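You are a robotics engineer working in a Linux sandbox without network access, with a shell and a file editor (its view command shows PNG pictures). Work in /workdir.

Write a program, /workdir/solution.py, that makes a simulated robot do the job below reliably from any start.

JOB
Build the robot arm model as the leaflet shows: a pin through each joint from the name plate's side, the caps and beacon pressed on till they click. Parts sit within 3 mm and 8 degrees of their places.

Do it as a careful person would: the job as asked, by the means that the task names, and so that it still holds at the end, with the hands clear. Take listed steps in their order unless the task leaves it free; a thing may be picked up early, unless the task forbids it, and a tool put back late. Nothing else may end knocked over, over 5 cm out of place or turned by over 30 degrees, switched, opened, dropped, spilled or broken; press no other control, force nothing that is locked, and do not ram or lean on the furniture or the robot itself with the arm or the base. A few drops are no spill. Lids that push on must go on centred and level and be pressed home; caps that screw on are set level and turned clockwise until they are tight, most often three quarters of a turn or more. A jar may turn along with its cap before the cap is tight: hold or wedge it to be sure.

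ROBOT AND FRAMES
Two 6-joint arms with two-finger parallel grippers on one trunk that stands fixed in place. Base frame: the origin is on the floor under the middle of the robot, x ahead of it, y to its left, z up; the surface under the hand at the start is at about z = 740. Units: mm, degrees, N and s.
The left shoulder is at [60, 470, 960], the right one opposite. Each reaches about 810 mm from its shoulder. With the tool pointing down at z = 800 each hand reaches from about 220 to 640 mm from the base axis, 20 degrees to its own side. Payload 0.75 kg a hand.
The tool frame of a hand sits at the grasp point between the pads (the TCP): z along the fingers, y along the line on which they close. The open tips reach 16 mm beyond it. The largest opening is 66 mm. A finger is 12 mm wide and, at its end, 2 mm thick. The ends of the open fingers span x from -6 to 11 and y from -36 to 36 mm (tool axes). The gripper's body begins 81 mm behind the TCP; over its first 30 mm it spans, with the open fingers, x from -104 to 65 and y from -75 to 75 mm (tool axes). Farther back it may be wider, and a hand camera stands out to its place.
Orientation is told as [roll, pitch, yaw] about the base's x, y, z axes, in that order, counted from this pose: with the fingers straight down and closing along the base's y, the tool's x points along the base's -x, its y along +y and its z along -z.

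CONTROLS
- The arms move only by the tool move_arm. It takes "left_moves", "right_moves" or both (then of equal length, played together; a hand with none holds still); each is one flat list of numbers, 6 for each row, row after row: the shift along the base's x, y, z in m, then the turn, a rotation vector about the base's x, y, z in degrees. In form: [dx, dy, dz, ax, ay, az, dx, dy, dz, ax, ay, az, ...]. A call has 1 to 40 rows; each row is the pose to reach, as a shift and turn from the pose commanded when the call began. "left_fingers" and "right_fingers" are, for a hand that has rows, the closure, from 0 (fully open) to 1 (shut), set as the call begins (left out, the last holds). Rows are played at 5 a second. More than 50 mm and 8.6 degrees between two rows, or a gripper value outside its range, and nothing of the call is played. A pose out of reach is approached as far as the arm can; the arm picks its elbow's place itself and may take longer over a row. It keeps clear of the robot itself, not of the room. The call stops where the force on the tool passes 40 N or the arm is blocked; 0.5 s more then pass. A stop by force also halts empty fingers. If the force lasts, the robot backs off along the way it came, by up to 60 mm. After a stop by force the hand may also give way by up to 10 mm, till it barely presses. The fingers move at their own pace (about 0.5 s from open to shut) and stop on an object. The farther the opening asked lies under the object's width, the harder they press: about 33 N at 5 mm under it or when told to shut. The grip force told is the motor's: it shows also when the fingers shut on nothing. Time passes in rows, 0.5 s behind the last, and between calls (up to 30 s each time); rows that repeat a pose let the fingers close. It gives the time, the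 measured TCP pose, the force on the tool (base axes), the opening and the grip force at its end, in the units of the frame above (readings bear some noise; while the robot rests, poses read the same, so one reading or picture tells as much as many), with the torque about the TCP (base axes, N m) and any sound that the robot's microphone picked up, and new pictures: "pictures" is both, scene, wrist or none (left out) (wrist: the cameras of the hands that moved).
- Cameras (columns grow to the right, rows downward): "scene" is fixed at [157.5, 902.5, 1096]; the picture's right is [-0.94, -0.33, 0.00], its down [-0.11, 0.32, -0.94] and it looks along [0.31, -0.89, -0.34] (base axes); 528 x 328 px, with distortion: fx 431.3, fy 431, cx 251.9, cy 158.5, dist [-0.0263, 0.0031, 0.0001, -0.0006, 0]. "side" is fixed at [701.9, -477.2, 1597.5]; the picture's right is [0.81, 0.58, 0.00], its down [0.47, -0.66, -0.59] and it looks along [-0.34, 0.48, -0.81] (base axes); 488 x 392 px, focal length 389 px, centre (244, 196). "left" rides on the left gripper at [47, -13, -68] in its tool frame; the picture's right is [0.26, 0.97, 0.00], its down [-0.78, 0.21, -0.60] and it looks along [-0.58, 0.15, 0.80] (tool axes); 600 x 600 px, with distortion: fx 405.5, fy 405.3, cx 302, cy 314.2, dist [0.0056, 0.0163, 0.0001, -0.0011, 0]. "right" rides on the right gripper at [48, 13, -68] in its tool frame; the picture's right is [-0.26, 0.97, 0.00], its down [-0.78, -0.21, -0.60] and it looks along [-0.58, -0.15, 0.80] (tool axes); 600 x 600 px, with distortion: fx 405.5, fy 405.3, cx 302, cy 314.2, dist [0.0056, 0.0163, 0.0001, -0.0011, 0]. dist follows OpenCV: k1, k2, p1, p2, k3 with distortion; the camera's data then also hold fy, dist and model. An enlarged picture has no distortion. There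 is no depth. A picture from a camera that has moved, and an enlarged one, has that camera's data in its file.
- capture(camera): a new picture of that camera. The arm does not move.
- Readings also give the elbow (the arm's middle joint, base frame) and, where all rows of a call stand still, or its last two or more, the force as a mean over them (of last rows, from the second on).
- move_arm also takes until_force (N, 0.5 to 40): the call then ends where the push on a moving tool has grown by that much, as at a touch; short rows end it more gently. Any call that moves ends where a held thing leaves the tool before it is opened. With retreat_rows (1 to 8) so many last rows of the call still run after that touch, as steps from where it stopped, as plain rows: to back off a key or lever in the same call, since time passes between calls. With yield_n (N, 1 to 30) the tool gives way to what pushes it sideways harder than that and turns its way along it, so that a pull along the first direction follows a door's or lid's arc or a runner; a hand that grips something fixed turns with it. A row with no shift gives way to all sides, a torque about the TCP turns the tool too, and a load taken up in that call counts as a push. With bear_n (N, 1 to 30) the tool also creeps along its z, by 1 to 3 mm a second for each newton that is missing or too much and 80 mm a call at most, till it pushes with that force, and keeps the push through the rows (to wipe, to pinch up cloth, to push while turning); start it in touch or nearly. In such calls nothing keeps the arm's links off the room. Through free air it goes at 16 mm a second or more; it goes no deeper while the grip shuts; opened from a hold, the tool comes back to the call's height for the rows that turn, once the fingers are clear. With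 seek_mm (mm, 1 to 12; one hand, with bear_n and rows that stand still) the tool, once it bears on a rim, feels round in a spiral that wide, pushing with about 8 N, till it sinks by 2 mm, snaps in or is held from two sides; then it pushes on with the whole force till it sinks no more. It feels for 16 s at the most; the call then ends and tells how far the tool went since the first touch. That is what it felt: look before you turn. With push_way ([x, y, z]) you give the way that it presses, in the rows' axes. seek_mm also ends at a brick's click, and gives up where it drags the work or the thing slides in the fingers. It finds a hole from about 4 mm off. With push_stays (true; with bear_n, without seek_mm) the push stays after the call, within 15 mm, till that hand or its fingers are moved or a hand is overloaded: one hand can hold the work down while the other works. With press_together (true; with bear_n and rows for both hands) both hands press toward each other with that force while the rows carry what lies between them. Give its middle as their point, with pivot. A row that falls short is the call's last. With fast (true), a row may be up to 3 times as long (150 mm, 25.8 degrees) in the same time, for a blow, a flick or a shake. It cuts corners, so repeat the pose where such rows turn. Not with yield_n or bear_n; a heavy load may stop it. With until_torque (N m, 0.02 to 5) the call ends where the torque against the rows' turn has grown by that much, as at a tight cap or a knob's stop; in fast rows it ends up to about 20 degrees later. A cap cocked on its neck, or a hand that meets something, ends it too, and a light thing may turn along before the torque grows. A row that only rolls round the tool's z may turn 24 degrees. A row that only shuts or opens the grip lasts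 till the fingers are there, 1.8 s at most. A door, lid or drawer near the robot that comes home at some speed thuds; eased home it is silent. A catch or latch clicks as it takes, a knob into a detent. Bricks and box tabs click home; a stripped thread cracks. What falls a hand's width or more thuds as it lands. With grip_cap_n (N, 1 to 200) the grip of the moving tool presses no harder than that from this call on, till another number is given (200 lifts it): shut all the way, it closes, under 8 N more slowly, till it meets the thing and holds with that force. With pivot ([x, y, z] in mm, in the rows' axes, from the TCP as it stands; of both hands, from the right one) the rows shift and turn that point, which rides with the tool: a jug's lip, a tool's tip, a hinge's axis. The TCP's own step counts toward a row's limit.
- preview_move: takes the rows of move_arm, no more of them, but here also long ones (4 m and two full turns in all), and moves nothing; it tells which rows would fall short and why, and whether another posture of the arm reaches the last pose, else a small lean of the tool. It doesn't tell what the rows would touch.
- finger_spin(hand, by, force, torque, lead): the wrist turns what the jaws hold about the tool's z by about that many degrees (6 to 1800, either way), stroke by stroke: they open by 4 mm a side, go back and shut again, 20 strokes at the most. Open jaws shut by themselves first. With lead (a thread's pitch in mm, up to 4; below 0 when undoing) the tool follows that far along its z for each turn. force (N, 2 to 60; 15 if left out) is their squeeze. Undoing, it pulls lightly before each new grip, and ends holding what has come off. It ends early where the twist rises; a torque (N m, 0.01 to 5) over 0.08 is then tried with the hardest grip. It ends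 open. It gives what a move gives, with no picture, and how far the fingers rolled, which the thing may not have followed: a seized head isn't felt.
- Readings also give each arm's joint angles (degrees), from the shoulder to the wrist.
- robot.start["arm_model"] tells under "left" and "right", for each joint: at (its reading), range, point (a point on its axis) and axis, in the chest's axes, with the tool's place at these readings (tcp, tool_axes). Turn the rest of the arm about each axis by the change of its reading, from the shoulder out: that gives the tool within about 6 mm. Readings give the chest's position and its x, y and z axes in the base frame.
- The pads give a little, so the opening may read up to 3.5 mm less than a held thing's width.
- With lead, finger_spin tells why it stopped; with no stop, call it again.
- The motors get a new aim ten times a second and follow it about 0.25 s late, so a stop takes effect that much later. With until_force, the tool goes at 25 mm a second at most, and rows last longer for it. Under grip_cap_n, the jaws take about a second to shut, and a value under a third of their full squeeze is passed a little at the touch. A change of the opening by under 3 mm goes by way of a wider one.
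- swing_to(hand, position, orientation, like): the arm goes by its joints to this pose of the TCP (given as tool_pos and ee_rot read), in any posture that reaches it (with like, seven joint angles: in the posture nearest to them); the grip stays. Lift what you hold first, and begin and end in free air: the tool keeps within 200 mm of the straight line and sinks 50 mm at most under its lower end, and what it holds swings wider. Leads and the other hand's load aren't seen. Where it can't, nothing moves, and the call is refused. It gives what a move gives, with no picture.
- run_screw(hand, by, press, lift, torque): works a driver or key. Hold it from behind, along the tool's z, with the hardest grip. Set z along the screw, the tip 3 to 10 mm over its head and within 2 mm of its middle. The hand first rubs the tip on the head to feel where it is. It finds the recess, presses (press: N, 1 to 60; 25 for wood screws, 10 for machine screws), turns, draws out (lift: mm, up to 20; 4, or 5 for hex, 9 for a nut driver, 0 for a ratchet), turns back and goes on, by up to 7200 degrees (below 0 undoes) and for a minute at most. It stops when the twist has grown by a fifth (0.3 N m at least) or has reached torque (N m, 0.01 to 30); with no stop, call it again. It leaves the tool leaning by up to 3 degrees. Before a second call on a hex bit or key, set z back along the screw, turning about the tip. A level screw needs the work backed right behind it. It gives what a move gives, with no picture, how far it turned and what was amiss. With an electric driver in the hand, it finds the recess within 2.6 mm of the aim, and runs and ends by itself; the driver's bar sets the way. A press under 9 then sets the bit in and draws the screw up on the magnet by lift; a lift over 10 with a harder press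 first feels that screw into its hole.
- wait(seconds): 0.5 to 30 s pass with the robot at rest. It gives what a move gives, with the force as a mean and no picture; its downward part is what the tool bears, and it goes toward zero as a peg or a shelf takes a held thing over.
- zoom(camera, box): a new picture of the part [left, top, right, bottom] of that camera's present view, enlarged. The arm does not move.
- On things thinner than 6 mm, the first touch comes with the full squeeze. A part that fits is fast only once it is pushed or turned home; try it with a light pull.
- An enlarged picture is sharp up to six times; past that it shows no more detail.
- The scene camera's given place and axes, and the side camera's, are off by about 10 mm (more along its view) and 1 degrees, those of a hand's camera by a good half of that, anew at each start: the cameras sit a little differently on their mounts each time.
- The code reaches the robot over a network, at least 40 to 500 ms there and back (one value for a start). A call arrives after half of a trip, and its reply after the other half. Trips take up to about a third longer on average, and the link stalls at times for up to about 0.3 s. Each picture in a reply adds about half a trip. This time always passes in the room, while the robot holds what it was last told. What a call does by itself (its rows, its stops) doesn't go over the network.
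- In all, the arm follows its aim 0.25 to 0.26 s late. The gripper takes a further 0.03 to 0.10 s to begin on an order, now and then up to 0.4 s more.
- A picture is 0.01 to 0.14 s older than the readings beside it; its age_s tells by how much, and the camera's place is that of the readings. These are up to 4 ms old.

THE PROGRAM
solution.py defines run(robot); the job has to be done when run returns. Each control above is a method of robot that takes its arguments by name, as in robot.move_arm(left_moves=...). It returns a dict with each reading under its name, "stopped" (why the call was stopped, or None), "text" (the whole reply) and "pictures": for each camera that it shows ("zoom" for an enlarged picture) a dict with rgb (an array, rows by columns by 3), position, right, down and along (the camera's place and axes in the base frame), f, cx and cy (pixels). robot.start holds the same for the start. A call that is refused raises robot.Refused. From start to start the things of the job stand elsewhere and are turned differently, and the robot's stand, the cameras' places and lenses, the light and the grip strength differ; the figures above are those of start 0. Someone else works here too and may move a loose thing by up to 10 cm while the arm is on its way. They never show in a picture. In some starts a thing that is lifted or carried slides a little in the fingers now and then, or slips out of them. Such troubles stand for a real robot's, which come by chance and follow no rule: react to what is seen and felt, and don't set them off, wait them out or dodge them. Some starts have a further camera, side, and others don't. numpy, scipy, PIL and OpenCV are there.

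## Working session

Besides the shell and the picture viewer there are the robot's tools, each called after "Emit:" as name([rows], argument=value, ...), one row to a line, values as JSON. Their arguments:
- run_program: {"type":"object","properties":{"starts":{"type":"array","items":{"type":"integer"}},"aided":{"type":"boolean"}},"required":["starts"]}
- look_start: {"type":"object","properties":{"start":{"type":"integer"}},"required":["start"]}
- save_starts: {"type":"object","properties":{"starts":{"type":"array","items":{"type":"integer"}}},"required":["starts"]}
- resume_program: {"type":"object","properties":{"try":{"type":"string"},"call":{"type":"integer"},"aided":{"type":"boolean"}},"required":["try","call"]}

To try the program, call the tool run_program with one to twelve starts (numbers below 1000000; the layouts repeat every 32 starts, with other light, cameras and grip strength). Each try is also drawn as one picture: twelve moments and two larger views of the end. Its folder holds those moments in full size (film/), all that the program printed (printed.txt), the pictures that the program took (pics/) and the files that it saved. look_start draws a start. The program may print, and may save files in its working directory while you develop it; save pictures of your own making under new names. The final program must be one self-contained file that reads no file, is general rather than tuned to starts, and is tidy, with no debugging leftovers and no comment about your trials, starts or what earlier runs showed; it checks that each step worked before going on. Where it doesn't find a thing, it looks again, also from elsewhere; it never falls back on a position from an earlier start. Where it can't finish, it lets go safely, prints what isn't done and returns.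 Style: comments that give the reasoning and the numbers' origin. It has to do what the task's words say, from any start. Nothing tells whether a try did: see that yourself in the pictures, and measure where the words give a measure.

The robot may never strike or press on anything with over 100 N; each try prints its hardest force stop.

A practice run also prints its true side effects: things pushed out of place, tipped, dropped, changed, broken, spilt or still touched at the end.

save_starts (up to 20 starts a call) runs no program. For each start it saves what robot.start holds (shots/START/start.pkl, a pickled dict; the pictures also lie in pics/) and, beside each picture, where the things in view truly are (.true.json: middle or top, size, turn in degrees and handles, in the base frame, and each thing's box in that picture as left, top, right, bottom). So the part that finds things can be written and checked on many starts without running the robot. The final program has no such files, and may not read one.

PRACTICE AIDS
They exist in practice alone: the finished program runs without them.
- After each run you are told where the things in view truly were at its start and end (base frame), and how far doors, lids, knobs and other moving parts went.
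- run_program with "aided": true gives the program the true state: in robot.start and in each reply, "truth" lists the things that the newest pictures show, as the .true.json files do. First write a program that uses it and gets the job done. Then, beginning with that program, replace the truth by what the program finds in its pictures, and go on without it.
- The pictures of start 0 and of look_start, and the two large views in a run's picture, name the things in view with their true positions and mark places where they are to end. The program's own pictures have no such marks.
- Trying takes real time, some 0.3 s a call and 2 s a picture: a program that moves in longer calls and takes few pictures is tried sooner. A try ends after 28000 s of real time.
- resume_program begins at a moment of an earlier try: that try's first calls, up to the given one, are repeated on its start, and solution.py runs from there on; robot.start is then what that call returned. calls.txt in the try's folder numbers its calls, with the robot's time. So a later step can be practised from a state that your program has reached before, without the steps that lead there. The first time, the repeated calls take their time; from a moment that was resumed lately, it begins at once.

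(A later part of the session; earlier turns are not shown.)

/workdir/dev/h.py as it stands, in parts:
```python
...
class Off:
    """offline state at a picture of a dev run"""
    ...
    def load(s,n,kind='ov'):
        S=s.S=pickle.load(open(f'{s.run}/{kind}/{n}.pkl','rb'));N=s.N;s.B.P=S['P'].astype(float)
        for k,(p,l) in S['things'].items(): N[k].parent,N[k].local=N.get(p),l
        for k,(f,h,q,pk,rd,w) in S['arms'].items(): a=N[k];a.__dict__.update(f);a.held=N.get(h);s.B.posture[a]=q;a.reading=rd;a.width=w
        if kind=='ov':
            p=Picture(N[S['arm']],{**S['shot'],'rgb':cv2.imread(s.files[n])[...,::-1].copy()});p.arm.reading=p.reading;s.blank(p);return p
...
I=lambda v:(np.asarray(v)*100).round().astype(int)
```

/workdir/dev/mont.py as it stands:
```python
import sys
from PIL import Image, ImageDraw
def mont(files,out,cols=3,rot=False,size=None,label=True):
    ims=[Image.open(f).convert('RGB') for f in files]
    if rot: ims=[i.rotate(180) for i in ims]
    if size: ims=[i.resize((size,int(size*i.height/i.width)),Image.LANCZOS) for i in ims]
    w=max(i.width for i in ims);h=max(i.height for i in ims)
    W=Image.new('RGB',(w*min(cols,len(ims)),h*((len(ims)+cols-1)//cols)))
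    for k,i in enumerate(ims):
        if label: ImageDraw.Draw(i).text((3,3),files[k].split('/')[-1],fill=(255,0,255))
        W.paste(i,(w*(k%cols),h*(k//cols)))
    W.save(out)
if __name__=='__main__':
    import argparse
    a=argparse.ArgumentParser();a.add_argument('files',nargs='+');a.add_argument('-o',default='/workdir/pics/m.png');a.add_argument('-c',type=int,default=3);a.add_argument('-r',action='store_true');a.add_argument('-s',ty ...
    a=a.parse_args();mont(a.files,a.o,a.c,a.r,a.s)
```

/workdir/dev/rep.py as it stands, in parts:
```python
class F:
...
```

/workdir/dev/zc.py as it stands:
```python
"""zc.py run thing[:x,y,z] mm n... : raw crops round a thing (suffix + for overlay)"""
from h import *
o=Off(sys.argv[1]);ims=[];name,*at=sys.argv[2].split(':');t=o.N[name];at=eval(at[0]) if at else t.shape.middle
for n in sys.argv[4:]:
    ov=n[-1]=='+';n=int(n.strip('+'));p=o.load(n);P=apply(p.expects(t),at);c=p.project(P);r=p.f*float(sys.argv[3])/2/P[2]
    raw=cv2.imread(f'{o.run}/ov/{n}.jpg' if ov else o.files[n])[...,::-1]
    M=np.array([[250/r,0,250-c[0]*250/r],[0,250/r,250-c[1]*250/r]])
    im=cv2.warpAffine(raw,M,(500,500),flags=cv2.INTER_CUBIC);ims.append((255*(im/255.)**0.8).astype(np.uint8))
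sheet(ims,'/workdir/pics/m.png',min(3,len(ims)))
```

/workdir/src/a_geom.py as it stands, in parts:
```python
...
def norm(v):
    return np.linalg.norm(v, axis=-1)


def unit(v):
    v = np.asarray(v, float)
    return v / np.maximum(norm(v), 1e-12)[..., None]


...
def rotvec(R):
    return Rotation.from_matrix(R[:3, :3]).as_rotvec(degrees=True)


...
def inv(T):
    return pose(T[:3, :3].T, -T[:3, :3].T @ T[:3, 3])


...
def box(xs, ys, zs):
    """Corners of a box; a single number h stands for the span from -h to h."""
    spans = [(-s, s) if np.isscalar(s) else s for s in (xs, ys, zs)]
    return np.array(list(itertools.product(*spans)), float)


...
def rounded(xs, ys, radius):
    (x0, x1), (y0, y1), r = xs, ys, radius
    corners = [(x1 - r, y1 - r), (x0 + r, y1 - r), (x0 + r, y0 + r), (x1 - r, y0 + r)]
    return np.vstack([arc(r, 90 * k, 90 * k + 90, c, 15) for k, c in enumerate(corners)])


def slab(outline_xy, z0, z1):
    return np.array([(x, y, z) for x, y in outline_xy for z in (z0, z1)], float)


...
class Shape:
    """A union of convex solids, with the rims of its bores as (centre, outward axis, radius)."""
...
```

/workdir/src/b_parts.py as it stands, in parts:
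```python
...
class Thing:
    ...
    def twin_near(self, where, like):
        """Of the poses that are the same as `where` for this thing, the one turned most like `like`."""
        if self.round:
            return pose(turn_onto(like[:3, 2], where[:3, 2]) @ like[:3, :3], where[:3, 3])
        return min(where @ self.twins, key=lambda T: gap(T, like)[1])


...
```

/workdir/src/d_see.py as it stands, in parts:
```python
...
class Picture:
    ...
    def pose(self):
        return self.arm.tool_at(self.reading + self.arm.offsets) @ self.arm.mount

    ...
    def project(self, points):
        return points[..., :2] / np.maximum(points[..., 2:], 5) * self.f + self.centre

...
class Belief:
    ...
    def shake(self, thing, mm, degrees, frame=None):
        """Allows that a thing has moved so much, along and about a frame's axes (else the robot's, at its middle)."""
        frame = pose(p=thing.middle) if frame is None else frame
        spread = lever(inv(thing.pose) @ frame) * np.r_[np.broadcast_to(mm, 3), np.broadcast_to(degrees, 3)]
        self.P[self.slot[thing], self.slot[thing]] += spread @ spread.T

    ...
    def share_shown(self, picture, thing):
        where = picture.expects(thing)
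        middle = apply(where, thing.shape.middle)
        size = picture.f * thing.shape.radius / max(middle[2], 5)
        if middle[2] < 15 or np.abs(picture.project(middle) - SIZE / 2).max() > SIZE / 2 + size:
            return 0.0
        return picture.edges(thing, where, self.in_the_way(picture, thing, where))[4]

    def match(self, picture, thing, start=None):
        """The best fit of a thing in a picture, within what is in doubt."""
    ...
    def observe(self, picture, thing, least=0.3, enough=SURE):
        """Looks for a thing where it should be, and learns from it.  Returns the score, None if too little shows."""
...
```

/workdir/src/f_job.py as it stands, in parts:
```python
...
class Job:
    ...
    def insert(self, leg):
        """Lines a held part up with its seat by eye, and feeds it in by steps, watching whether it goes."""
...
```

View /workdir/pics/m.png

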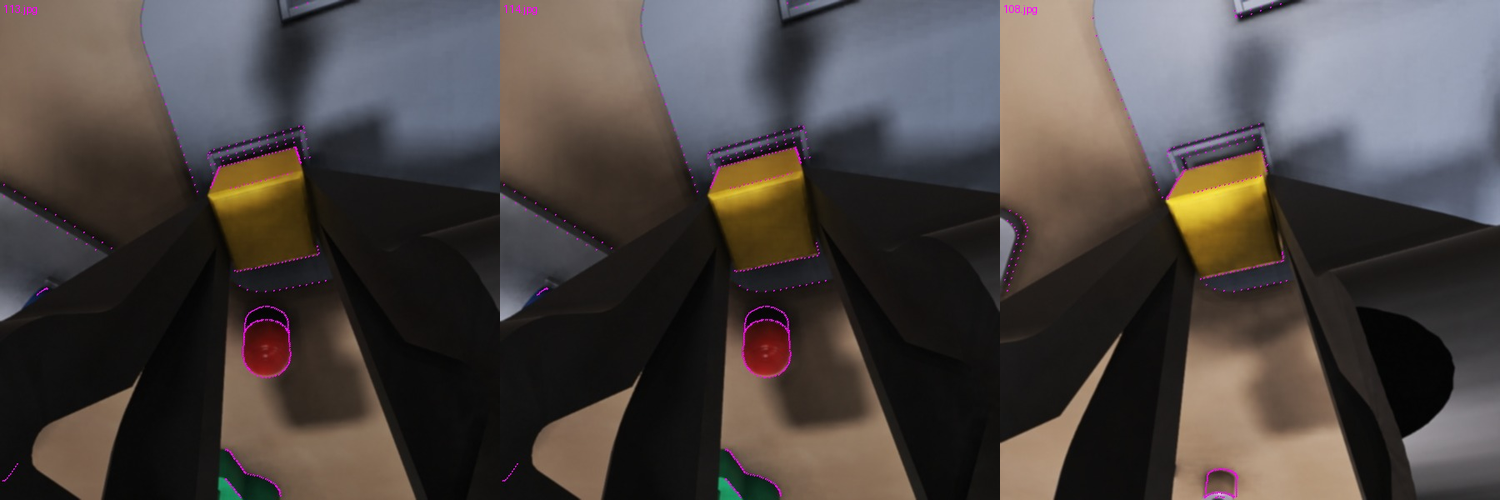

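```bash
cd /workdir && cat > dev/mo <<'E'
#!/bin/bash
# mo run cols size n... : montage of overlays
r=$1; c=$2; s=$3; shift 3; f=""
for n in "$@"; do [ -f /workdir/runs/$r/ov/$n.jpg ] && f="$f /workdir/runs/$r/ov/$n.jpg"; done
python /workdir/dev/mont.py -c $c -s $s -o /workdir/pics/m.png $f
E
chmod +x dev/mo; dev/mo 034_start5 4 400 265 269 274 293 299 307 314 316
```

```text
(no output)
```

View /workdir/pics/m.png

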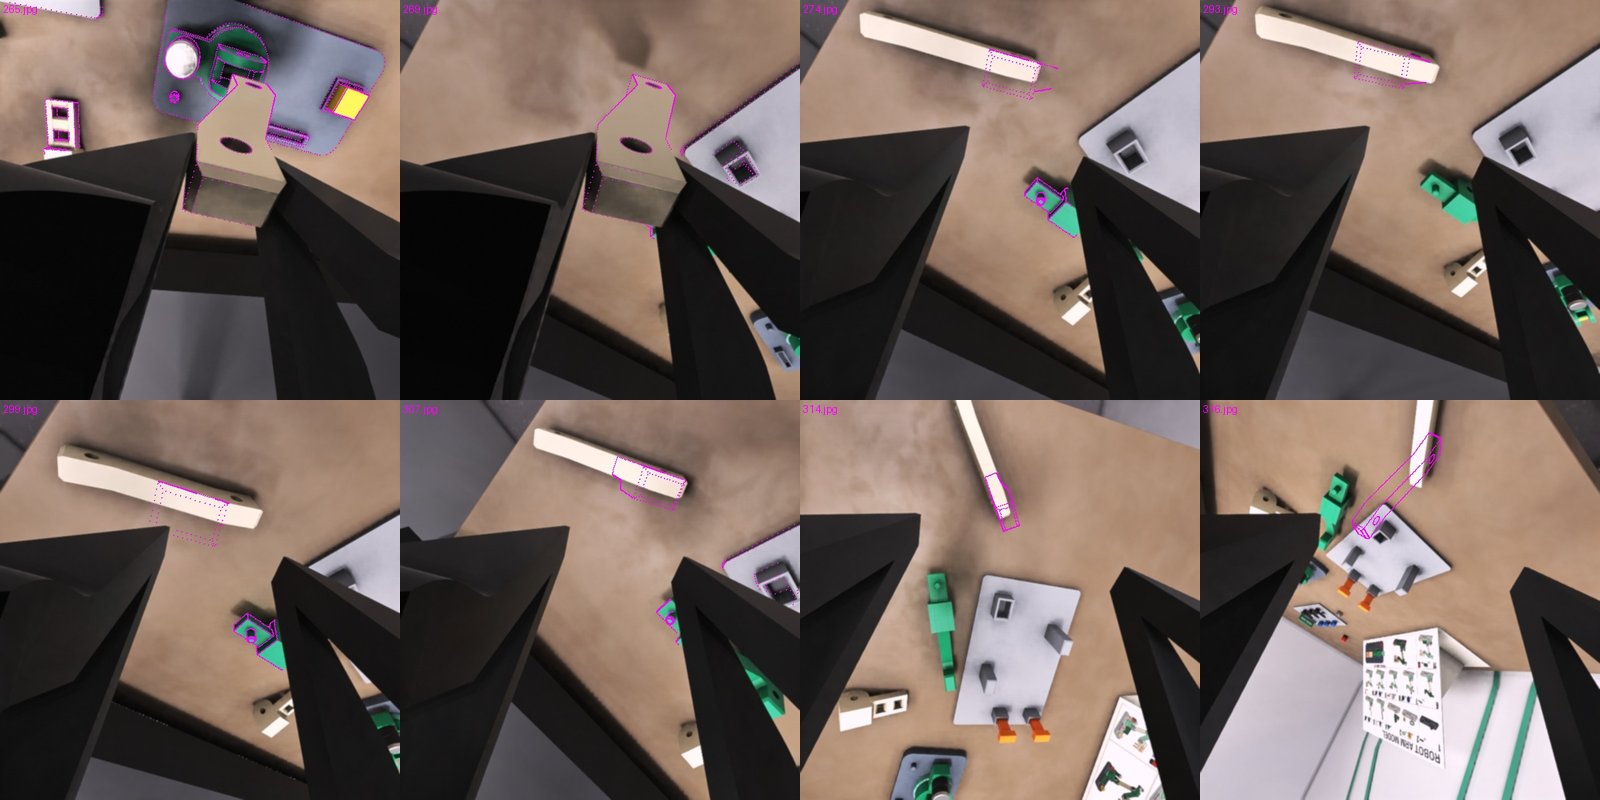

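```bash
cd /workdir && cat dev/m6.py; dev/lw 034_start0 170 232; dev/lw 034_start6 165 200; dev/lw 034_start7 200 240
```

```text
"""replay scores of wanted things at the failed looks"""
from h import *
C=[('034_start4','cube',(117,120,126,127)),('034_start4','ring',(113,114)),('034_start0','upper arm',(179,198,224,269,295,321)),('034_start3','upper arm',(407,)),('034_start5','upper arm',(261,262,310)),('034_start6','upper arm',(187,)),('034_start7','upper arm',(213,232)),('034_start7','base',(61,))]
for r,name,ns in C:
    o=Off(r);t=o.N[name];print(r,name,end=': ')
    for n in ns:
        if n in o.ns: p=o.load(n);print(n,I(o.B.share_shown(p,t)),I(o.B.match(p,t).score),end='; ')
    print()
171 r *mot:67|172 l *mot:59|172 sits motor [ 0.2 -0.5 0.3 -1.1 -0.5 0. ]|172 plan upper arm [] []|172 locate upper arm|175 l|177 l|177 plan upper arm [] []|177 aside upper arm left 12|179 l *upparm:29|180 l *upparm:22|180 TROUBLE the upper arm is not where it was|181 locate upper arm|183 l|185 l|185 found upper arm [407. 432. 747.] [-0. 1. -0.]|185 plan upper arm [inf, inf, 5.6] [('left', 20.2, 6, 71), ('right', 22, 65, 40)]|187 l *upparm:68|189 l *upparm:72|193 grip upper arm [ 0.8 0.3 -0.5 -0.1 0. -0.1] 18.9|196 l *upparm:54|198 r *upparm:27|199 r *upparm:28|199 TROUBLE the upper arm is not where it was|201 l *upparm:92|204 l *upparm:57|209 l *upparm:64|209 locate upper arm|211 l|213 l|213 plan upper arm [inf, inf, 6.3] [('left', 20.2, 18, 77), ('right', 22, 68, 40)]|215 l *upparm:52|217 l *upparm:62|219 grip upper arm [-0.6 0.4 -0.4 0.1 0.1 -0.1] 20.0|222 l *upparm:53|224 r *upparm:20|225 r *upparm:24|225 TROUBLE the upper arm is not where it was|227 l *upparm:50|230 l *upparm:59|
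166 r *sho:62 *mot:63|167 l *sho:67 *mot:36|167 at [ 0.4 -0.1 4.7] [-0.3 -1.4 -0. ] [ 8.8 14.8 -2.1]|169 r *sho:61 *mot:65|170 l *sho:64 *mot:37|170 at [ 0.2 -0.4 -0.3] [-0.4 -0.4 -0. ] [ 9.1 15.1 -1.8]|174 r *mot:47|175 l *mot:63|175 sits motor [ 0.8 -0.4 0.1 -0.5 -0.5 -0. ]|175 plan upper arm [inf, inf, 5.6] [('left', 20.2, 23, 63), ('right', 22, 72, 20)]|178 l *upparm:89|180 l *upparm:77|182 grip upper arm [ 1. 2.1 0.2 -0.4 -0.1 -0.2] 19.2|185 l *upparm:80|187 r *upparm:27|188 r *upparm:29|188 TROUBLE the upper arm is not where it was|190 l *upparm:80|193 l *upparm:77|198 l *upparm:92|198 locate upper arm|200 l|
201 r *sho:63 *mot:57|202 l *sho:76 *mot:67|202 at [ 0.2 -0.4 1.2] [-0.2 -2.1 0. ] [-3.8 -8.1 0.8]|206 r *mot:62|207 l *mot:60|207 sits motor [ 0.4 -0.4 0.4 -1. -2. 0. ]|207 plan upper arm [inf, inf, 5.9] [('left', 20.2, 6, 55), ('right', 22, 61, 30)]|210 l *upparm:25|211 l *upparm:37|213 l *upparm:29|214 l *upparm:30|214 TROUBLE the upper arm is not where it was|215 locate upper arm|217 l|219 l|219 found upper arm [498. 103. 753.] [ 0.1 1. -0. ]|219 plan upper arm [inf, inf, 5.7] [('left', 20.2, 5, 54), ('right', 22, 62, 30)]|221 l *upparm:33|222 l *upparm:37|224 l *upparm:30|225 l *upparm:33|227 grip upper arm [ 0.7 0.1 0.4 -0.1 0.2 0.3] 19.0|230 l *upparm:71|232 r *upparm:30|233 r *upparm:31|233 TROUBLE the upper arm is not where it was|235 l *upparm:81|238 l *upparm:49|
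```

```bash
cd /workdir && python dev/mont.py -c 4 -s 400 -o pics/m.png runs/034_start0/ov/{179,198,224}.jpg runs/034_start6/ov/{185,187,167}.jpg runs/034_start7/ov/{213,232}.jpg; cd dev; python m6.py
```

```text
034_start4 cube: 117 100 63; 120 100 61; 126 61 60; 127 64 65; 
034_start4 ring: 113 79 69; 114 75 69; 
034_start0 upper arm: 179 52 51; 198 76 69; 224 73 56; 269 76 64; 295 66 62; 321 75 66; 
034_start3 upper arm: 407 44 58; 
034_start5 upper arm: 261 81 64; 262 45 63; 310 95 4; 
034_start6 upper arm: 187 75 59; 
034_start7 upper arm: 213 82 74; 232 81 57; 
034_start7 base: 61 41 2; 
```

View /workdir/pics/m.png

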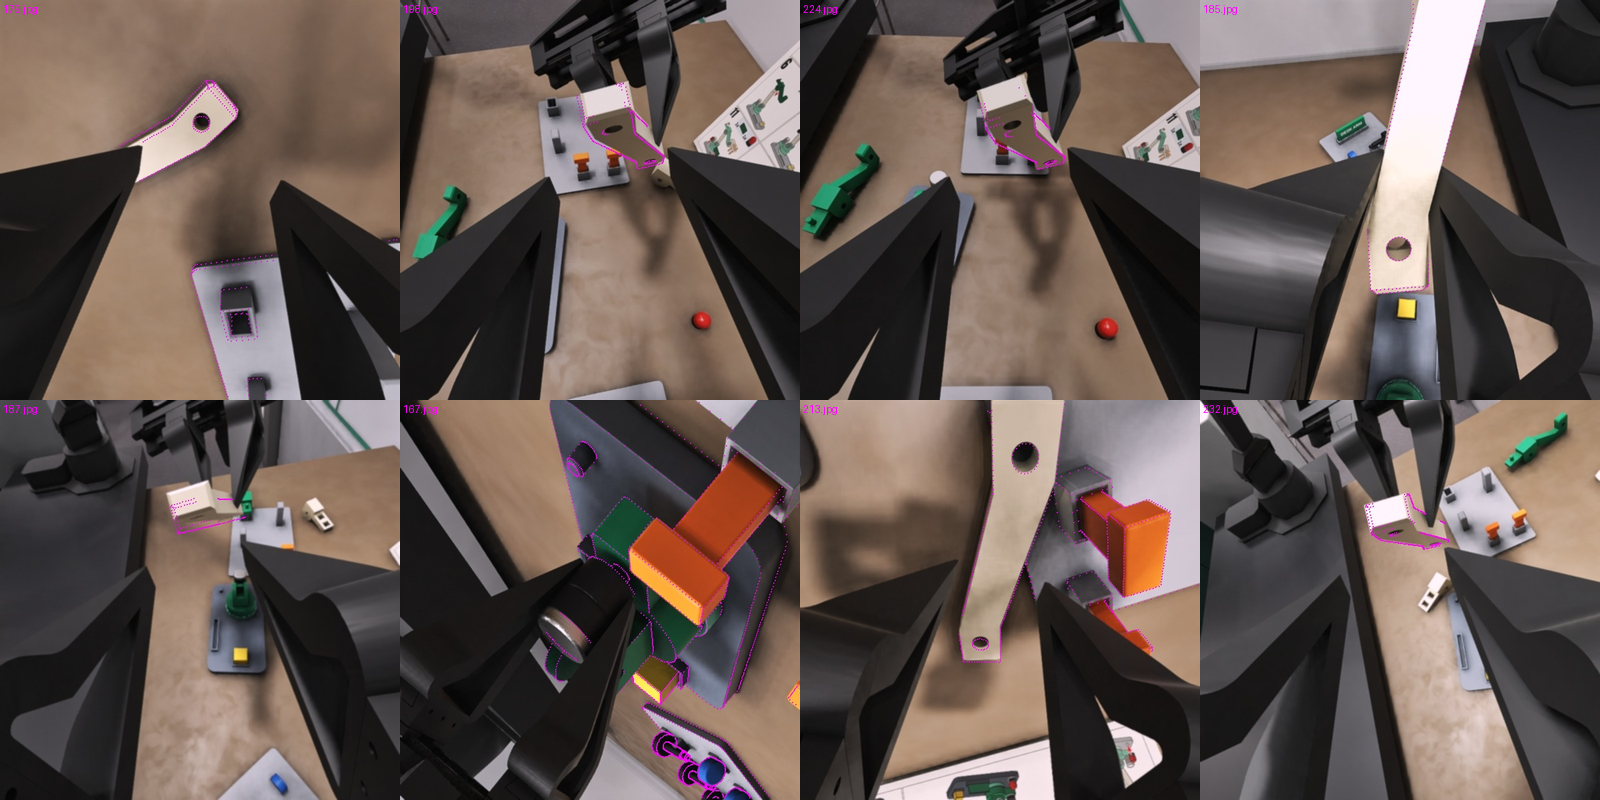

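```bash
cd /workdir && cat > dev/st <<'E'
#!/bin/bash
# st run : the last measurements before each STUCK
for d in $(ls -dv /workdir/runs/$1*); do echo "== ${d##*/}"; grep -E " at \[|STUCK| plan " $d/log.txt | sed -E 's/ [0-9]+s / /' | awk -v n=${2:-3} '/ plan /{p=$0; sub(/^[0-9]+ plan /,"",p); k=0} / at /{a[k++]=$0} /STUCK/{if(p!="")print p; p=""; s=$1; for(i=(k>n?k-n:0);i<k;i++){t=a[i]; sub(/^[0-9]+ at/,"",t); if(i<k-1) sub(/\] *\[.*/,"]",t); s=s t}; print s; k=0}' | tr -s ' ' | sed 's/\[ /[/g; s/ \]/]/g'; done
E
chmod +x dev/st; dev/st 034 4
```

```text
== 034_start0
upper arm [inf, inf, 5.6] [('left', 20.2, 5, 70), ('right', 22, 71, 40)]
375 [1.8 -0.1 24.2] [1.1 -0.3 17.7] [1.2 -0.5 17.1] [1.6 -0.3 17.] [-0.8 -2.2 0.5] [2.5 6.7 14.9]
elbow pin [1.9] [('right', 22, 19, 25)]
555 [-0.8 1.2 39.6] [-2. -0.7 40.3] [-1.2 -1.2 29.2] [-0.6 -0.9 27.5] [3.4 0.9 0.] [-5.1 -5.7 1.]
576 [-1.2 1.2 40.6] [-1.2 0.2 40.8] [-1.5 -1. 28.5] [-0.5 -0.6 27.4] [3.9 0.6 0.] [-3.7 -3. 2.]
588 [-1.4 0.2 54.6] [-0.3 -0.7 40.2] [-1.1 -0.1 29.4] [-0.2 0.8 27.1] [5.1 -0.2 0.] [-0.9 -1.5 2.4]
wrist cap [1.6] [('right', 22, 15, 23)]
791 [-1.2 -1.8 24.4] [-0.7 1.3 12.4] [-0.6 0.5 12.1] [-0.4 -1.7 7.1] [-0.7 0. 0.] [9.9 4.4 -0.2]
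806 [-1.3 -0.7 11.6] [-1.8 -0.8 11.5] [-0.9 -0.9 11.9] [-0.8 -1.9 7.1] [0.2 -0.1 -0.] [9.7 4.8 -0.9]
815 [0.1 0.5 25.] [-0.7 -0.5 11.4] [-0.5 -2.2 7.2] [0.2 -1. -0.] [9.7 5.4 -0.8]
== 034_start2
cube [0.8] [('right', 22, 4, 5)]
137 [1.6 1.3 16.3] [-0.1 0.2 10.4] [-0.9 0.7 4.3] [-1. 0.8 4.4] [0.4 0.8 -0.3] [-1.9 -2. 8.]
motor [0.2] [('left', 24, 13, 15)]
194 [-5.7 -0.3 29.2] [-0.7 0.2 15.9] [2. 0.8 11.4] [1.8 4.7 0.] [0.2 2.3 11.]
206 [1.9 -1.1 29.7] [0.4 1.6 18.1] [0.7 0.5 17.1] [3.1 0.4 12.2] [0.2 1.1 0.] [-0.3 3.7 12.1]
215 [1.7 -1.5 29.] [-0.9 -0.8 15.] [2.9 1.4 12.1] [0.8 1.4 0.] [-1.2 2.9 16.]
name plate [1.5] [('right', 60, 34, 36)]
735 [-1.2 -1.1 1.5] [-1.1 -1.4 1.5] [-1.1 -1.4 1.5] [-1. -1.1 1.4] [-3.7 0.7 0.1] [-1.9 -8.9 3.4]
759 [-1.6 -0.5 1.] [-1.6 -0.5 0.9] [-1.6 -0.5 0.9] [-1.6 -0.6 0.9] [-4.3 0.4 -0.2] [-1.7 -6.6 1.9]
783 [-1.3 -0.5 0.5] [-1.4 -0.5 0.6] [-1.4 -0.6 0.5] [-1.7 -0.6 0.5] [-4.5 -0.1 0.2] [-1.5 -5.2 4.4]
807 [0.2 -0.3 0.1] [0.1 -0.3 0.] [0.1 -0.4 0.] [-0.2 -0.2 0.] [-3.8 -0.2 0.8] [-0.3 0.3 6.]
831 [0.3 -0.4 0.2] [0.2 -0.5 0.2] [0.1 -0.4 0.2] [-0.1 -0.4 0.1] [-3.8 0.1 0.6] [0. -2.7 4.4]
name plate [1.6] [('right', 60, 33, 35)]
891 [0.2 -0.5 -0.] [-0.1 -0.4 0.] [-0.1 -0.3 -0.1] [-0.2 -0.4 -0.1] [-4.1 -0.3 0.7] [-0.1 -0.5 4.8]
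915 [0.4 -0.6 -0.1] [0.3 -0.5 -0.1] [0.2 -0.6 -0.1] [-0.3 -0.5 -0.1] [-3.5 -0.3 0.3] [0.5 1.4 3.5]
939 [0.1 -0.7 -0.] [0.1 -0.7 -0.1] [0. -0.7 -0.] [-0.2 -0.5 -0.1] [-3.9 -0.3 0.6] [1.1 3.3 6.4]
963 [-0.3 -0.3 -0.1] [-0.3 -0.3 -0.1] [-0.3 -0.2 -0.1] [-0.3 -0.2 -0.2] [-3.3 -0.3 0.5] [0.4 2.2 8.5]
990 [0.4 -0.7 0.] [0.3 -0.6 -0.] [0.2 -0.6 0.] [0.2 -0.5 -0.1] [-3.6 -0.4 0.7] [0.5 -1.8 4.9]
== 034_start3
== 034_start4
== 034_start5
motor [0.2] [('right', 24, 13, 15)]
211 [4. -0.4 24.5] [0.2 0.8 17.9] [-0.5 0.7 12.2] [-0.1 0.3 0.] [1.5 0.2 8.5]
220 [-0.8 -0.9 30.4] [-0.6 0.1 18.] [-3.2 0.5 12.9] [0.3 3. 0.] [1.4 1.8 8.9]
== 034_start6
forearm [0.2] [('left', 26.8, 13, 11)]
365 [-0.1 0.2 32.] [0.1 0.1 32.1] [-0.7 0.9 31.8] [-0.4 0.5 31.8] [1.4 -2.2 -0.1] [-3. 3.6 10.6]
beacon [2.6] [('right', 20, 40, 40)]
757 [-2. -0.7 24.8] [-0.2 -0.4 13.5] [-3.1 0.1 7.] [-4.9 0.7 7.] [-0.1 0.6 -0.] [-1.3 -1. 7.2]
769 [1.5 -0.3 21.1] [-3.1 0.2 15.8] [0.2 0.1 12.9] [-3. 0.8 7.1] [0.1 0.1 0.] [-3.4 -12. 7.1]
name plate [1.9] [('right', 60, 36, 35)]
811 [-1.7 -0.6 21.1] [-0.9 1. 12.9] [-2. 0.9 7.4] [-0.6 0.6 -0.1] [-4.3 -7.4 9.5]
== 034_start7
upper arm [inf, inf, 5.4] [('left', 20.2, 6, 66), ('right', 22, 61, 30)]
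281 [1.5 -1.5 55.8] [0.8 -1.1 39.6] [0. -0.5 38.7] [1.3 7.1 22.3] [3.4 -0.6 -0.1] [1.6 4. 2.4]
293 [-0.2 12.7 53.8] [1.4 0.1 38.4] [0.8 0.2 38.5] [-2.4 6.5 34.4] [1.3 0.6 0.3] [2.5 8.8 16.7]
elbow pin [1.6] [('right', 22, 19, 26)]
452 [1.4 -1.1 40.5] [0.9 -0.7 40.] [1.2 -0.7 27.9] [-0. -0.4 26.9] [3.6 1.3 -0.] [-4.5 -7. 0.6]
464 [0.4 0.2 55.5] [1. -0.6 40.2] [0.1 -1.1 28.6] [0.4 -1. 27.6] [3.8 0.4 -0.] [-5.6 -8. 0.]
name plate [1.7] [('right', 60, 32, 35)]
838 [-1.7 3.4 21.5] [-0.3 -0.3 13.3] [-2.8 0.7 7.9] [-0.5 0.9 -0.1] [-6.2 -8.3 10.4]
847 [1.1 0.8 19.5] [0.4 0.6 12.9] [-2. 0.7 7.] [-1.2 0.5 -0.2] [-4.8 -11.2 9.2]
856 [2.6 -0.6 19.2] [-0.3 -0.1 13.7] [-2.3 0.1 7.3] [-1.3 0.8 0.1] [-4.8 -8.7 9.6]
== 034_start8
== 034_start9
gripper head [0.5] [('left', 26.8, 7, 21)]
493 [1.9 -2. 56.4] [0.2 -1.2 37.3] [-1.1 -0.2 21.3] [1.2 0.1 16.3] [0.4 -3.9 0.6] [1.5 -4.2 3.5]
wrist pin [1.5] [('right', 22, 19, 20)]
534 [0.3 1.7 56.7] [-0.5 0.1 39.9] [-0.6 0.6 27.1] [-0.5 0.2 27.] [3.5 -2.6 -0.] [-4.4 -5.1 1.7]
546 [-1.6 0.6 58.2] [-0.2 0.6 39.8] [-1. -0.8 27.2] [-0.5 -0.2 26.9] [3.6 -1. -0.] [-4.7 -5.4 1.2]
beacon [2.9] [('right', 20, 44, 45)]
694 [2.7 -2.6 24.5] [0.3 0.4 13.] [-1.5 -0.4 7.3] [-1. -0.2 0.] [-3.8 -10.3 8.4]
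== 034_start10
motor [3.5] [('right', 24, 39, 40)]
195 [-1.4 -0.6 28.] [0. 0.7 17.8] [-0.1 0.9 13.4] [-3.7 2. 13.5] [0.8 4.3 -0.] [-5.1 -7.1 6.8]
204 [-0.3 1.2 28.5] [-0.7 0.4 17.4] [0.8 0.5 12.6] [0.5 1.9 -0.] [-3.1 -7. 5.8]
213 [0.4 0.6 27.6] [-0.6 0.1 17.4] [-2.2 -0.6 12.5] [0.7 3. -0.] [-3.6 -3.8 4.6]
elbow cap [1.9] [('right', 22, 15, 34)]
559 [-1.2 3.2 25.2] [-1.3 3.5 24.6] [-0.1 1. 10.] [-0.2 0.7 5.4] [-1.8 -1.6 0.] [13. 9.1 -1.3]
gripper head [1.7] [('left', 26.8, 12, 31)]
660 [0.2 0.2 31.] [0. 0. 23.9] [-0.8 0.3 19.2] [1.1 0.2 16.1] [0.9 -3.6 -1.1] [1.5 -3. 4.2]
681 [-1.3 0.5 41.] [-0.2 3.2 44.6] [-0.3 2.2 39.8] [-3.8 4.5 34.7] [-0.3 -3.3 0.4] [2.6 -2.7 2.7]
699 [-1.5 1.5 40.5] [-0.8 0.5 41.1] [-0.7 0.3 32.5] [-4.2 -0.8 29.9] [-0.2 -3.5 -3.] [2.3 -0.7 2.8]
720 [-0.9 1.1 40.3] [-1.4 1.2 39.9] [-0.9 1. 39.8] [-4.2 4.6 35.] [0.2 -2.5 1.1] [2.1 -1.4 3.4]
732 [-0.8 3.3 58.] [-0.2 2.3 43.7] [-0.2 0.4 42.4] [-4.6 0.6 39.1] [-0.5 -2.9 -2.3] [0.6 -1. 2.4]
```

```bash
cd /workdir && cat dev/m2.py; dev/lg 034_start7 828 870 | grep -v " look " | cut -c1-100; cd dev; python m2.py 034_start7 828-866
```

```text
from h import *
a=Arm('right')
for e in sends(sys.argv[1]):
    if any(int(x.split('-')[0])<=e['n']<=int(x.split('-')[1]) for x in sys.argv[2:]):
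        a=Arm(e['arm']);a.offsets=e['offsets'];a.trim=e['trim']
        q=e['after']+e['offsets'];want=e['cmds'][-1]-a.lead(q,e['way'])
        print(e['n'],e['arm'][0],e['by'],'way',e['way'].round(1),'moved',I(e['after']-e['before']),'miss',I(e['after']-want),(a.tool_at(q)-a.tool_at(want+a.offsets))[:3,3].round(1),'q',q.round().astype(int))
832 1751s at [-1.7 3.4 21.5] [ 7.7 -0.1 -0.2] [-1. -3.8 1.6]
835 1754s at [-0.3 -0.3 13.3] [0.2 0. 0.3] [-0.7 1.1 -3.4]
838 1758s at [-2.8 0.7 7.9] [-0.5 0.9 -0.1] [-6.2 -8.3 10.4]
838 1758s STUCK
841 1761s at [ 1.1 0.8 19.5] [ 0.4 0.1 -0. ] [ 3. 7. -3.5]
844 1764s at [ 0.4 0.6 12.9] [ 0.7 -0.1 -0. ] [-2.7 -6.1 1.9]
847 1768s at [-2. 0.7 7. ] [-1.2 0.5 -0.2] [ -4.8 -11.2 9.2]
847 1768s STUCK
850 1771s at [ 2.6 -0.6 19.2] [ 0.1 -0. -0.1] [ 2.9 6.7 -2.8]
853 1774s at [-0.3 -0.1 13.7] [0.6 0.1 0.1] [-3.4 -6.4 2.2]
856 1778s at [-2.3 0.1 7.3] [-1.3 0.8 0.1] [-4.8 -8.7 9.6]
856 1778s STUCK
859 1781s at [-1.2 0.9 20. ] [ 0.3 0.5 -0.2] [ 1.4 2. -2.6]
862 1784s at [-2.2 0.3 13.7] [0.9 0.5 0.2] [-1.1 -2.4 1.8]
865 1787s at [ 0.2 -0.2 11.5] [-0.7 -0.2 0.1] [-2.8 -7.1 1.1]
868 1791s at [0.2 0.2 0.9] [-0.2 -0.1 -0. ] [-0.4 -0.1 3.2]
828 r line/follow way [-1. -1. -1.  1.  1. -1.] moved [  -5 -504  -53   59  452 -331] miss [ -5   7  -3 -16 -21 -20] [ 1.  -0.5 -0.3] q [ 24  47  67 -32  78 117]
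829 r travel/follow way [ 1.  1. -1. -1. -1. -1.] moved [ 4629  -763  2138 -1227 -2289  -807] miss [ 14  14   1 -30 -12  18] [-0.5  0.9 -0.8] q [ 70  40  88 -45  55 109]
830 l travel/follow way [-1.  1.  1. -1. -1.  1.] moved [-2328  6958 -3178 -6223 -2071 -4111] miss [  6 -39  51  -1 -30  -6] [-0.2  0.9  0.8] q [-29  43  80 -62  74 -47]
833 r line/follow way [-1. -1. -1.  1. -1. -1.] moved [-281  -46  -63  904 -276 -845] miss [  5   0 -11  -9  13  -1] [0.1 0.4 0.6] q [ 67  39  88 -36  53 101]
836 r line/follow way [-1.  1. -1. -1. -1.  1.] moved [  -9   78  -18  -56 -105  123] miss [  4 -76  -9 -23   7  23] [1.3 2.6 7.3] q [ 67  40  87 -36  52 102]
839 r line/follow way [-1. -1.  1.  1.  1. -1.] moved [  -4 -153   20   79  159 -171] miss [ -5   6  -1 -29  -6  15] [ 1.  -0.1 -0.1] q [ 67  38  88 -35  53 100]
842 r line/follow way [-1.  1. -1.  1. -1. -1.] moved [ -6  94 -40  23 -35  -3] miss [  0   5  -1 -10  11   5] [ 0.2 -0.4 -0.3] q [ 67  39  87 -35  53 100]
845 r line/follow way [-1.  1. -1.  1. -1.  1.] moved [ -20   80  -42   17 -112   42] miss [  4 -56 -40 -12  32  18] [1.5 2.9 6.9] q [ 67  40  87 -35  52 101]
848 r line/follow way [ 1. -1.  1.  1.  1. -1.] moved [  18 -168   54   12  137  -78] miss [ -4  -3  20 -24 -35  32] [ 0.5 -0.1 -0.4] q [ 67  38  87 -35  53 100]
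851 r line/follow way [-1.  1. -1.  1. -1. -1.] moved [ -4  90 -46   0 -60 -12] miss [  2 -19  27   3 -23 -21] [-0.6 -0.2  0.3] q [ 67  39  87 -35  52 100]
854 r line/follow way [-1.  1. -1.  1. -1.  1.] moved [ -18   75  -10  -21 -115   81] miss [  6 -76  -1 -30  12  34] [1.2 2.  7.2] q [ 67  40  87 -35  51 100]
857 r line/follow way [ 1. -1. -1.  1.  1. -1.] moved [  17 -126  -29   24  179  -67] miss [  1   7  -4 -32 -32  56] [ 0.8  1.2 -0.1] q [ 67  39  86 -35  53 100]
860 r line/follow way [ 1.  1. -1.  1. -1. -1.] moved [  7  75  -7 -22 -73  20] miss [  8  -2 -10 -30 -35  27] [0.4 2.2 0.9] q [ 67  40  86 -35  52 100]
863 r line/follow way [-1.  1. -1.  1.  1. -1.] moved [ -32   21  -25  112   41 -111] miss [  3  25 -16  -9  14   4] [ 0.1 -0.1 -1.3] q [ 67  40  86 -34  53  99]
866 r line/follow way [ 1.  1.  1. -1. -1.  1.] moved [  32  129   23 -164  -91  206] miss [  4   1 -12   0  32  -7] [-0.  -0.3  0.5] q [ 67  41  86 -36  52 101]
```

```bash
cd /workdir && dev/lg 034_start2 703 745 | grep -v " look " | cut -c1-100; dev/lg 034_start2 990 1100 | grep -v " look " | grep -v "sits [^n]" | cut -c1-100; cat > dev/tt.py <<'E'
"""tt.py run name : true tilt whenever it changes"""
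from h import *
for r in sorted(glob.glob(f'/workdir/runs/{sys.argv[1]}*')):
    last=None;print(r[-10:],end=': ')
    for n in sorted(int(f.split('/')[-1][:-4]) for f in glob.glob(r+'/ov/*.pkl')):
        S=pickle.load(open(f'{r}/ov/{n}.pkl','rb'))
        c=[t['tilt'] for t in S['truth'] or [] if sys.argv[2] in t['name']]
        if c and c!=last: print(n,*c,end='; ');last=c
    print()
E
cd dev; python tt.py 03 "name plate" | cut -c1-400
```

```text
706 1507s grip name plate [-0.6 0.2 -1.1 0.1 0. -0.2] 58.6
711 1527s at [-0.8 0.4 19.2] [5.9 0.1 0. ] [ 0.1 -3.7 1.9]
714 1530s at [ 0.3 -0.5 12. ] [-0.5 0.2 0. ] [-0.5 1.9 -3.7]
717 1534s at [-1.3 -0.8 2.6] [-0.3 0.6 -0.5] [-4. -9.3 7.4]
720 1538s at [-1.1 -0.7 1.1] [-3.3 0.8 -0. ] [-0.6 2.1 7.3]
723 1541s at [-1.3 -1.2 1.6] [-4.3 0.7 0.1] [-1.1 -6.4 2.5]
726 1544s at [-1.2 -1.1 1.5] [-4.2 0.7 0.3] [-1.6 -6.7 2.9]
729 1547s at [-1.1 -1.4 1.5] [-4.6 0.7 0.2] [-1.7 -7.2 1.8]
732 1550s at [-1.1 -1.4 1.5] [-4.3 0.8 0.2] [-0.5 -4.8 1.8]
735 1553s at [-1. -1.1 1.4] [-3.7 0.7 0.1] [-1.9 -8.9 3.4]
735 1553s STUCK
738 1557s at [-0.8 -1.2 19.4] [ 0.6 1. -0.3] [ 2.5 5.9 -3.7]
741 1560s at [ 0. 0. 13.6] [ 0.3 0.2 -0.2] [-2.3 -4. 1.4]
744 1564s at [-0.8 -0.1 0.8] [-3.4 0.4 -0.3] [-3.3 -5.3 3.4]
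990 1904s at [ 0.2 -0.5 -0.1] [-3.6 -0.4 0.7] [ 0.5 -1.8 4.9]
990 1904s STUCK
993 1908s at [-0.2 -1.4 21.1] [-0.1 -0.2 -0.1] [ 0.2 2.1 -4.6]
993 1908s TROUBLE the name plate does not go into its seat
993 1908s CHECKPOINT name plate shaken cpu 215
1002 1934s locate base
1017 1975s CHECKPOINT name plate cpu 223
1017 1975s plan name plate [1.9] [('right', 60, 42, 40)]
1026 1998s grip name plate [ 0.1 -1. 0.1 0. -0.3 0.1] 58.8
1032 2023s at [ 1.6 -2.3 18.6] [ 3. -0.3 0.2] [-0.4 -0.7 1.3]
1035 2027s at [-0.8 -1.3 12.1] [-0.1 -0.1 0.2] [-2.3 -2.4 0.6]
1038 2030s at [-0.5 -1. 12.6] [0.1 0.1 0.1] [ 1. 5. -3.8]
1041 2034s at [-0.4 0.1 0.6] [ 0.2 -0. 0.2] [-2.2 1.7 7.7]
1046 2042s sits name plate [-0.2 -0.3 -0.3 0.1 -0.1 0.1]
1046 2042s CHECKPOINT base cpu 236
1057 2080s sits name plate [ 0.1 -0.4 -0.4 -0.3 -0.1 0.3]
1058 2086s DONE
1058 2086s CHECKPOINT end cpu 240
030_start1: 252 0; 
031_start1: 357 0; 565 7; 
032_start1: 602 7; 750 8; 753 7; 756 8; 759 7; 770 8; 
033_start1: 602 7; 738 5; 750 4; 753 5; 756 4; 759 3; 765 0; 
034_start0: 5 0; 960 1; 963 6; 971 0; 
34_start10: 5 0; 329 12; 343 0; 
034_start2: 5 0; 710 3; 713 5; 719 4; 737 5; 740 4; 743 5; 746 4; 761 5; 794 4; 809 5; 815 4; 833 5; 843 0; 869 2; 872 5; 875 4; 893 5; 899 4; 915 3; 917 5; 920 4; 939 3; 941 4; 944 5; 947 4; 959 3; 965 4; 968 5; 971 4; 986 3; 992 4; 997 5; 1002 0; 1031 3; 1034 6; 1045 0; 
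034_start3: 5 0; 
034_start4: 5 0; 
034_start5: 5 0; 
034_start6: 5 0; 804 1; 807 4; 810 5; 813 4; 819 6; 827 0; 
034_start7: 5 0; 831 4; 846 5; 867 4; 871 0; 
034_start8: 5 0; 
034_start9: 5 0; 739 3; 742 5; 745 4; 750 0; 
```

```bash
cd /workdir/dev && python zc.py 034_start7 "name plate" 80 834+ 835+ 835 867+ 868+ 872+
```

```text
(no output)
```

View /workdir/pics/m.png

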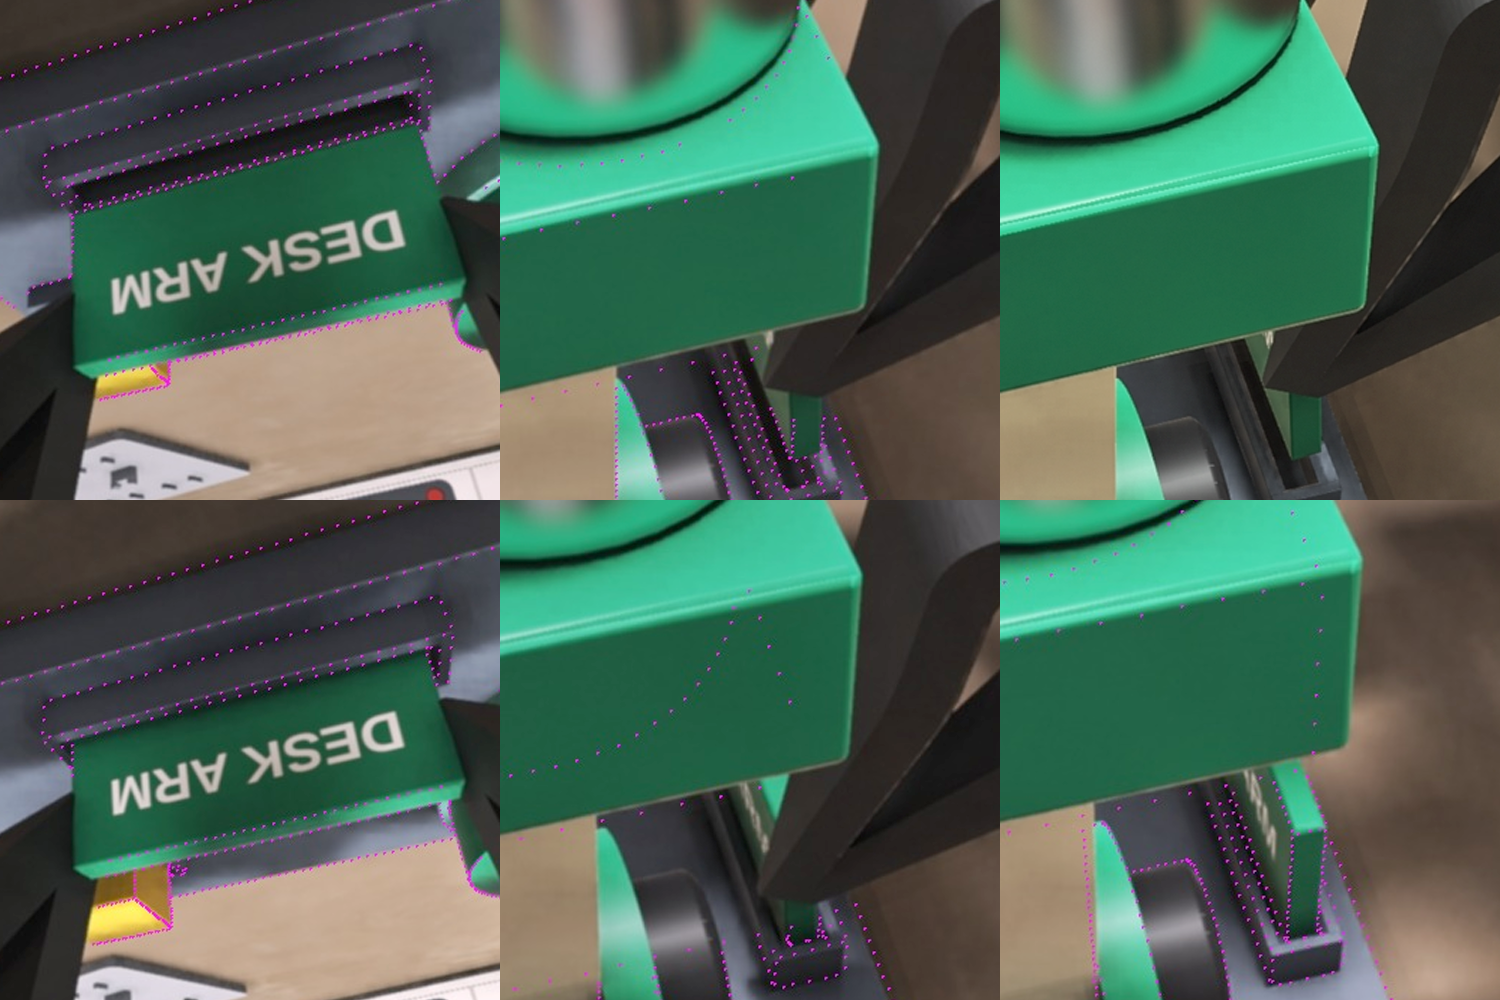

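```bash
cd /workdir && cat dev/rep.py && cat > /tmp/e.py <<'E'
import sys; sys.path.insert(0,'/workdir/dev')
from rep import F
with F('src/d_see.py') as r:
    r("""        keep = np.flatnonzero(shown)
        keep = keep[np.linspace(0, len(keep) - 1, min(most, len(keep))).astype(int)]
        index, outline, points = index[keep], outline[keep], points[keep]
        normal = np.cross(points, shape.edge_way[index] @ T[:3, :3].T)
        normal *= np.where((normal * ((shape.face1 + shape.face2)[index] @ T[:3, :3].T)).sum(1) < 0, -1, 1)[:, None]
        return points, self.project(points), unit(normal[:, :2]), outline, shown.mean() if len(shown) else 0.0
""","""        normal = np.cross(unit(points), shape.edge_way[index] @ T[:3, :3].T)
        normal *= np.where((normal * ((shape.face1 + shape.face2)[index] @ T[:3, :3].T)).sum(1) < 0, -1, 1)[:, None]
        # Samples are picked evenly along the edges as they look, so that a foreshortened edge counts for less.
        run = np.cumsum(np.r_[0, norm(normal) * shown])
        count = min(most, int(run[-1]))
        keep = np.searchsorted(run, (np.arange(count) + 0.5) * run[-1] / max(count, 1)) - 1
        return points[keep], self.project(points[keep]), unit(normal[keep, :2]), outline[keep], run[-1] / max(norm(normal).sum(), 1)
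""")
E
python /tmp/e.py; cat > dev/m7.py <<'E'
from h import *
C=[('034_start0',960,1),('034_start2',710,3),('034_start2',869,2),('034_start2',1031,3),('034_start6',804,1),('034_start7',831,4),('034_start9',739,3)]
O={r:Off(r) for r in {c[0] for c in C}}
for rad in (0,0.6,1.0,1.4):
    sh=Shape([box(30,2.5,(0,30))]) if not rad else Shape([slab(rounded((-2.5,2.5),(0,30),rad),-30,30)[:,[2,0,1]]])
    print(rad,end=': ')
    for r,n,tr in C:
        o=O[r];p=o.load(n);t=o.kit.name_plate;t.shape=sh
        pr=rotvec(inv(t.goal)@t.twin_near(t.pose,t.goal))[0]
        o.B.observe(p,o.kit.base,0.04);s=o.B.observe(p,t,0.1,0.3)
        T=inv(t.goal)@t.twin_near(t.pose,t.goal);print(f'[{tr}] {pr:.1f}>{rotvec(T)[0]:.1f} s{I(s)}',end='; ')
    print()
E
cd dev; python m7.py; python m6.py
```

```text
class F:
    def __init__(s,p): s.p='/workdir/'+p;s.t=open(s.p).read()
    def __enter__(s): return s
    def __call__(s,a,b):
        if s.t.count(a)!=1: print('!!!! NO UNIQUE MATCH',s.t.count(a),a[:80])
        else: s.t=s.t.replace(a,b)
    def span(s,a,b,new):
        i=s.t.index(a);j=s.t.index(b,i+1) if b else len(s.t);s.t=s.t[:i]+new+s.t[j:]
    def __exit__(s,*a): open(s.p,'w').write(s.t)
0: [1] -0.0>7.0 s89; [3] 0.2>6.1 s89; [2] 0.1>3.3 s89; [3] 0.0>3.5 s88; [1] 0.1>3.2 s90; [4] 0.2>7.6 s87; [3] 0.2>7.2 s91; 
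0.6: [1] -0.0>3.1 s90; [3] 0.2>4.2 s92; [2] 0.1>1.4 s92; [3] 0.0>0.5 s88; [1] 0.1>1.9 s92; [4] 0.2>5.7 s89; [3] 0.2>5.2 s92; 
1.0: [1] -0.0>1.4 s90; [3] 0.2>2.5 s94; [2] 0.1>-0.2 s93; [3] 0.0>-1.2 s91; [1] 0.1>0.5 s92; [4] 0.2>4.3 s90; [3] 0.2>3.6 s92; 
1.4: [1] -0.0>-0.2 s90; [3] 0.2>1.2 s94; [2] 0.1>-1.6 s93; [3] 0.0>-2.7 s92; [1] 0.1>-0.9 s92; [4] 0.2>2.9 s91; [3] 0.2>2.1 s95; 
034_start4 cube: 117 100 63; 120 100 62; 126 66 57; 127 63 64; 
034_start4 ring: 113 79 69; 114 72 67; 
034_start0 upper arm: 179 54 50; 198 68 68; 224 64 54; 269 70 60; 295 57 62; 321 67 64; 
034_start3 upper arm: 407 38 61; 
034_start5 upper arm: 261 77 66; 262 45 63; 310 93 6; 
034_start6 upper arm: 187 76 65; 
034_start7 upper arm: 213 85 73; 232 74 58; 
034_start7 base: 61 38 3; 
```

```bash
cd /workdir && cat > /tmp/e.py <<'E'
import sys; sys.path.insert(0,'/workdir/dev')
from rep import F
with F('src/d_see.py') as r:
    r("""        normal *= np.where((normal * ((shape.face1 + shape.face2)[index] @ T[:3, :3].T)).sum(1) < 0, -1, 1)[:, None]
""","""        corner = shape.corner[index] @ T[:3, :3].T
        normal *= np.where((normal * corner).sum(1) < 0, -1, 1)[:, None]
        points += ROUNDING * ~shape.hollow[index, None] * (unit(np.where(outline[:, None], normal, corner)) - corner)
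""")
    r("""CELL = 4.0 ""","""ROUNDING = 1.0   # mm, of the parts' edges: what shows of an edge lies inside its ideal corner
CELL = 4.0 """)
with F('src/a_geom.py') as r:
    r("""        self.sharp = self.hollow | ((self.face1 * self.face2).sum(1) < math.cos(math.radians(29)))
""","""        cos = (self.face1 * self.face2).sum(1)
        self.sharp = self.hollow | (cos < math.cos(math.radians(29)))
        self.corner = (self.face1 + self.face2) / np.maximum(1 + cos, 0.5)[:, None]   # from 1 mm under both faces to the edge
""")
E
python /tmp/e.py; cat > dev/m8.py <<'E'
"""mean close-up score by thing against ROUNDING"""
from h import *
import d_see
R=collections.defaultdict(list);rs=(0,0.5,1.0)
for r in ('034_start0','034_start6','034_start9'):
    o=Off(r)
    for n in o.ns[20::5]:
        p=o.load(n)
        for t in o.kit.things:
            if t.known and t is not o.kit.leaflet and p.f/norm(t.middle-p.pose[:3,3])>2.5 and o.B.share_shown(p,t)>0.3:
                o.B.shake(t,0.5,1);s=[]
                for d_see.ROUNDING in rs: s.append(o.B.match(p,t).score)
                R[t.name.split()[-1]].append(s)
for k,v in R.items(): print(k,len(v),I(np.mean(v,0)),end='; ')
E
cd dev; time python m8.py
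```

```text
base 34 [64 64 62]; ring 11 [76 77 75]; cube 18 [79 78 78]; shoulder 60 [75 72 67]; motor 45 [74 73 72]; arm 37 [76 74 71]; pin 58 [74 74 72]; cap 87 [81 82 82]; forearm 47 [77 77 73]; counterweight 15 [64 64 64]; head 55 [74 72 67]; finger 29 [77 75 74]; beacon 13 [50 50 47]; plate 4 [87 88 88]; tray 1 [82 83 83]; 
real	1m10.981s
user	1m11.017s
sys	0m0.729s
```

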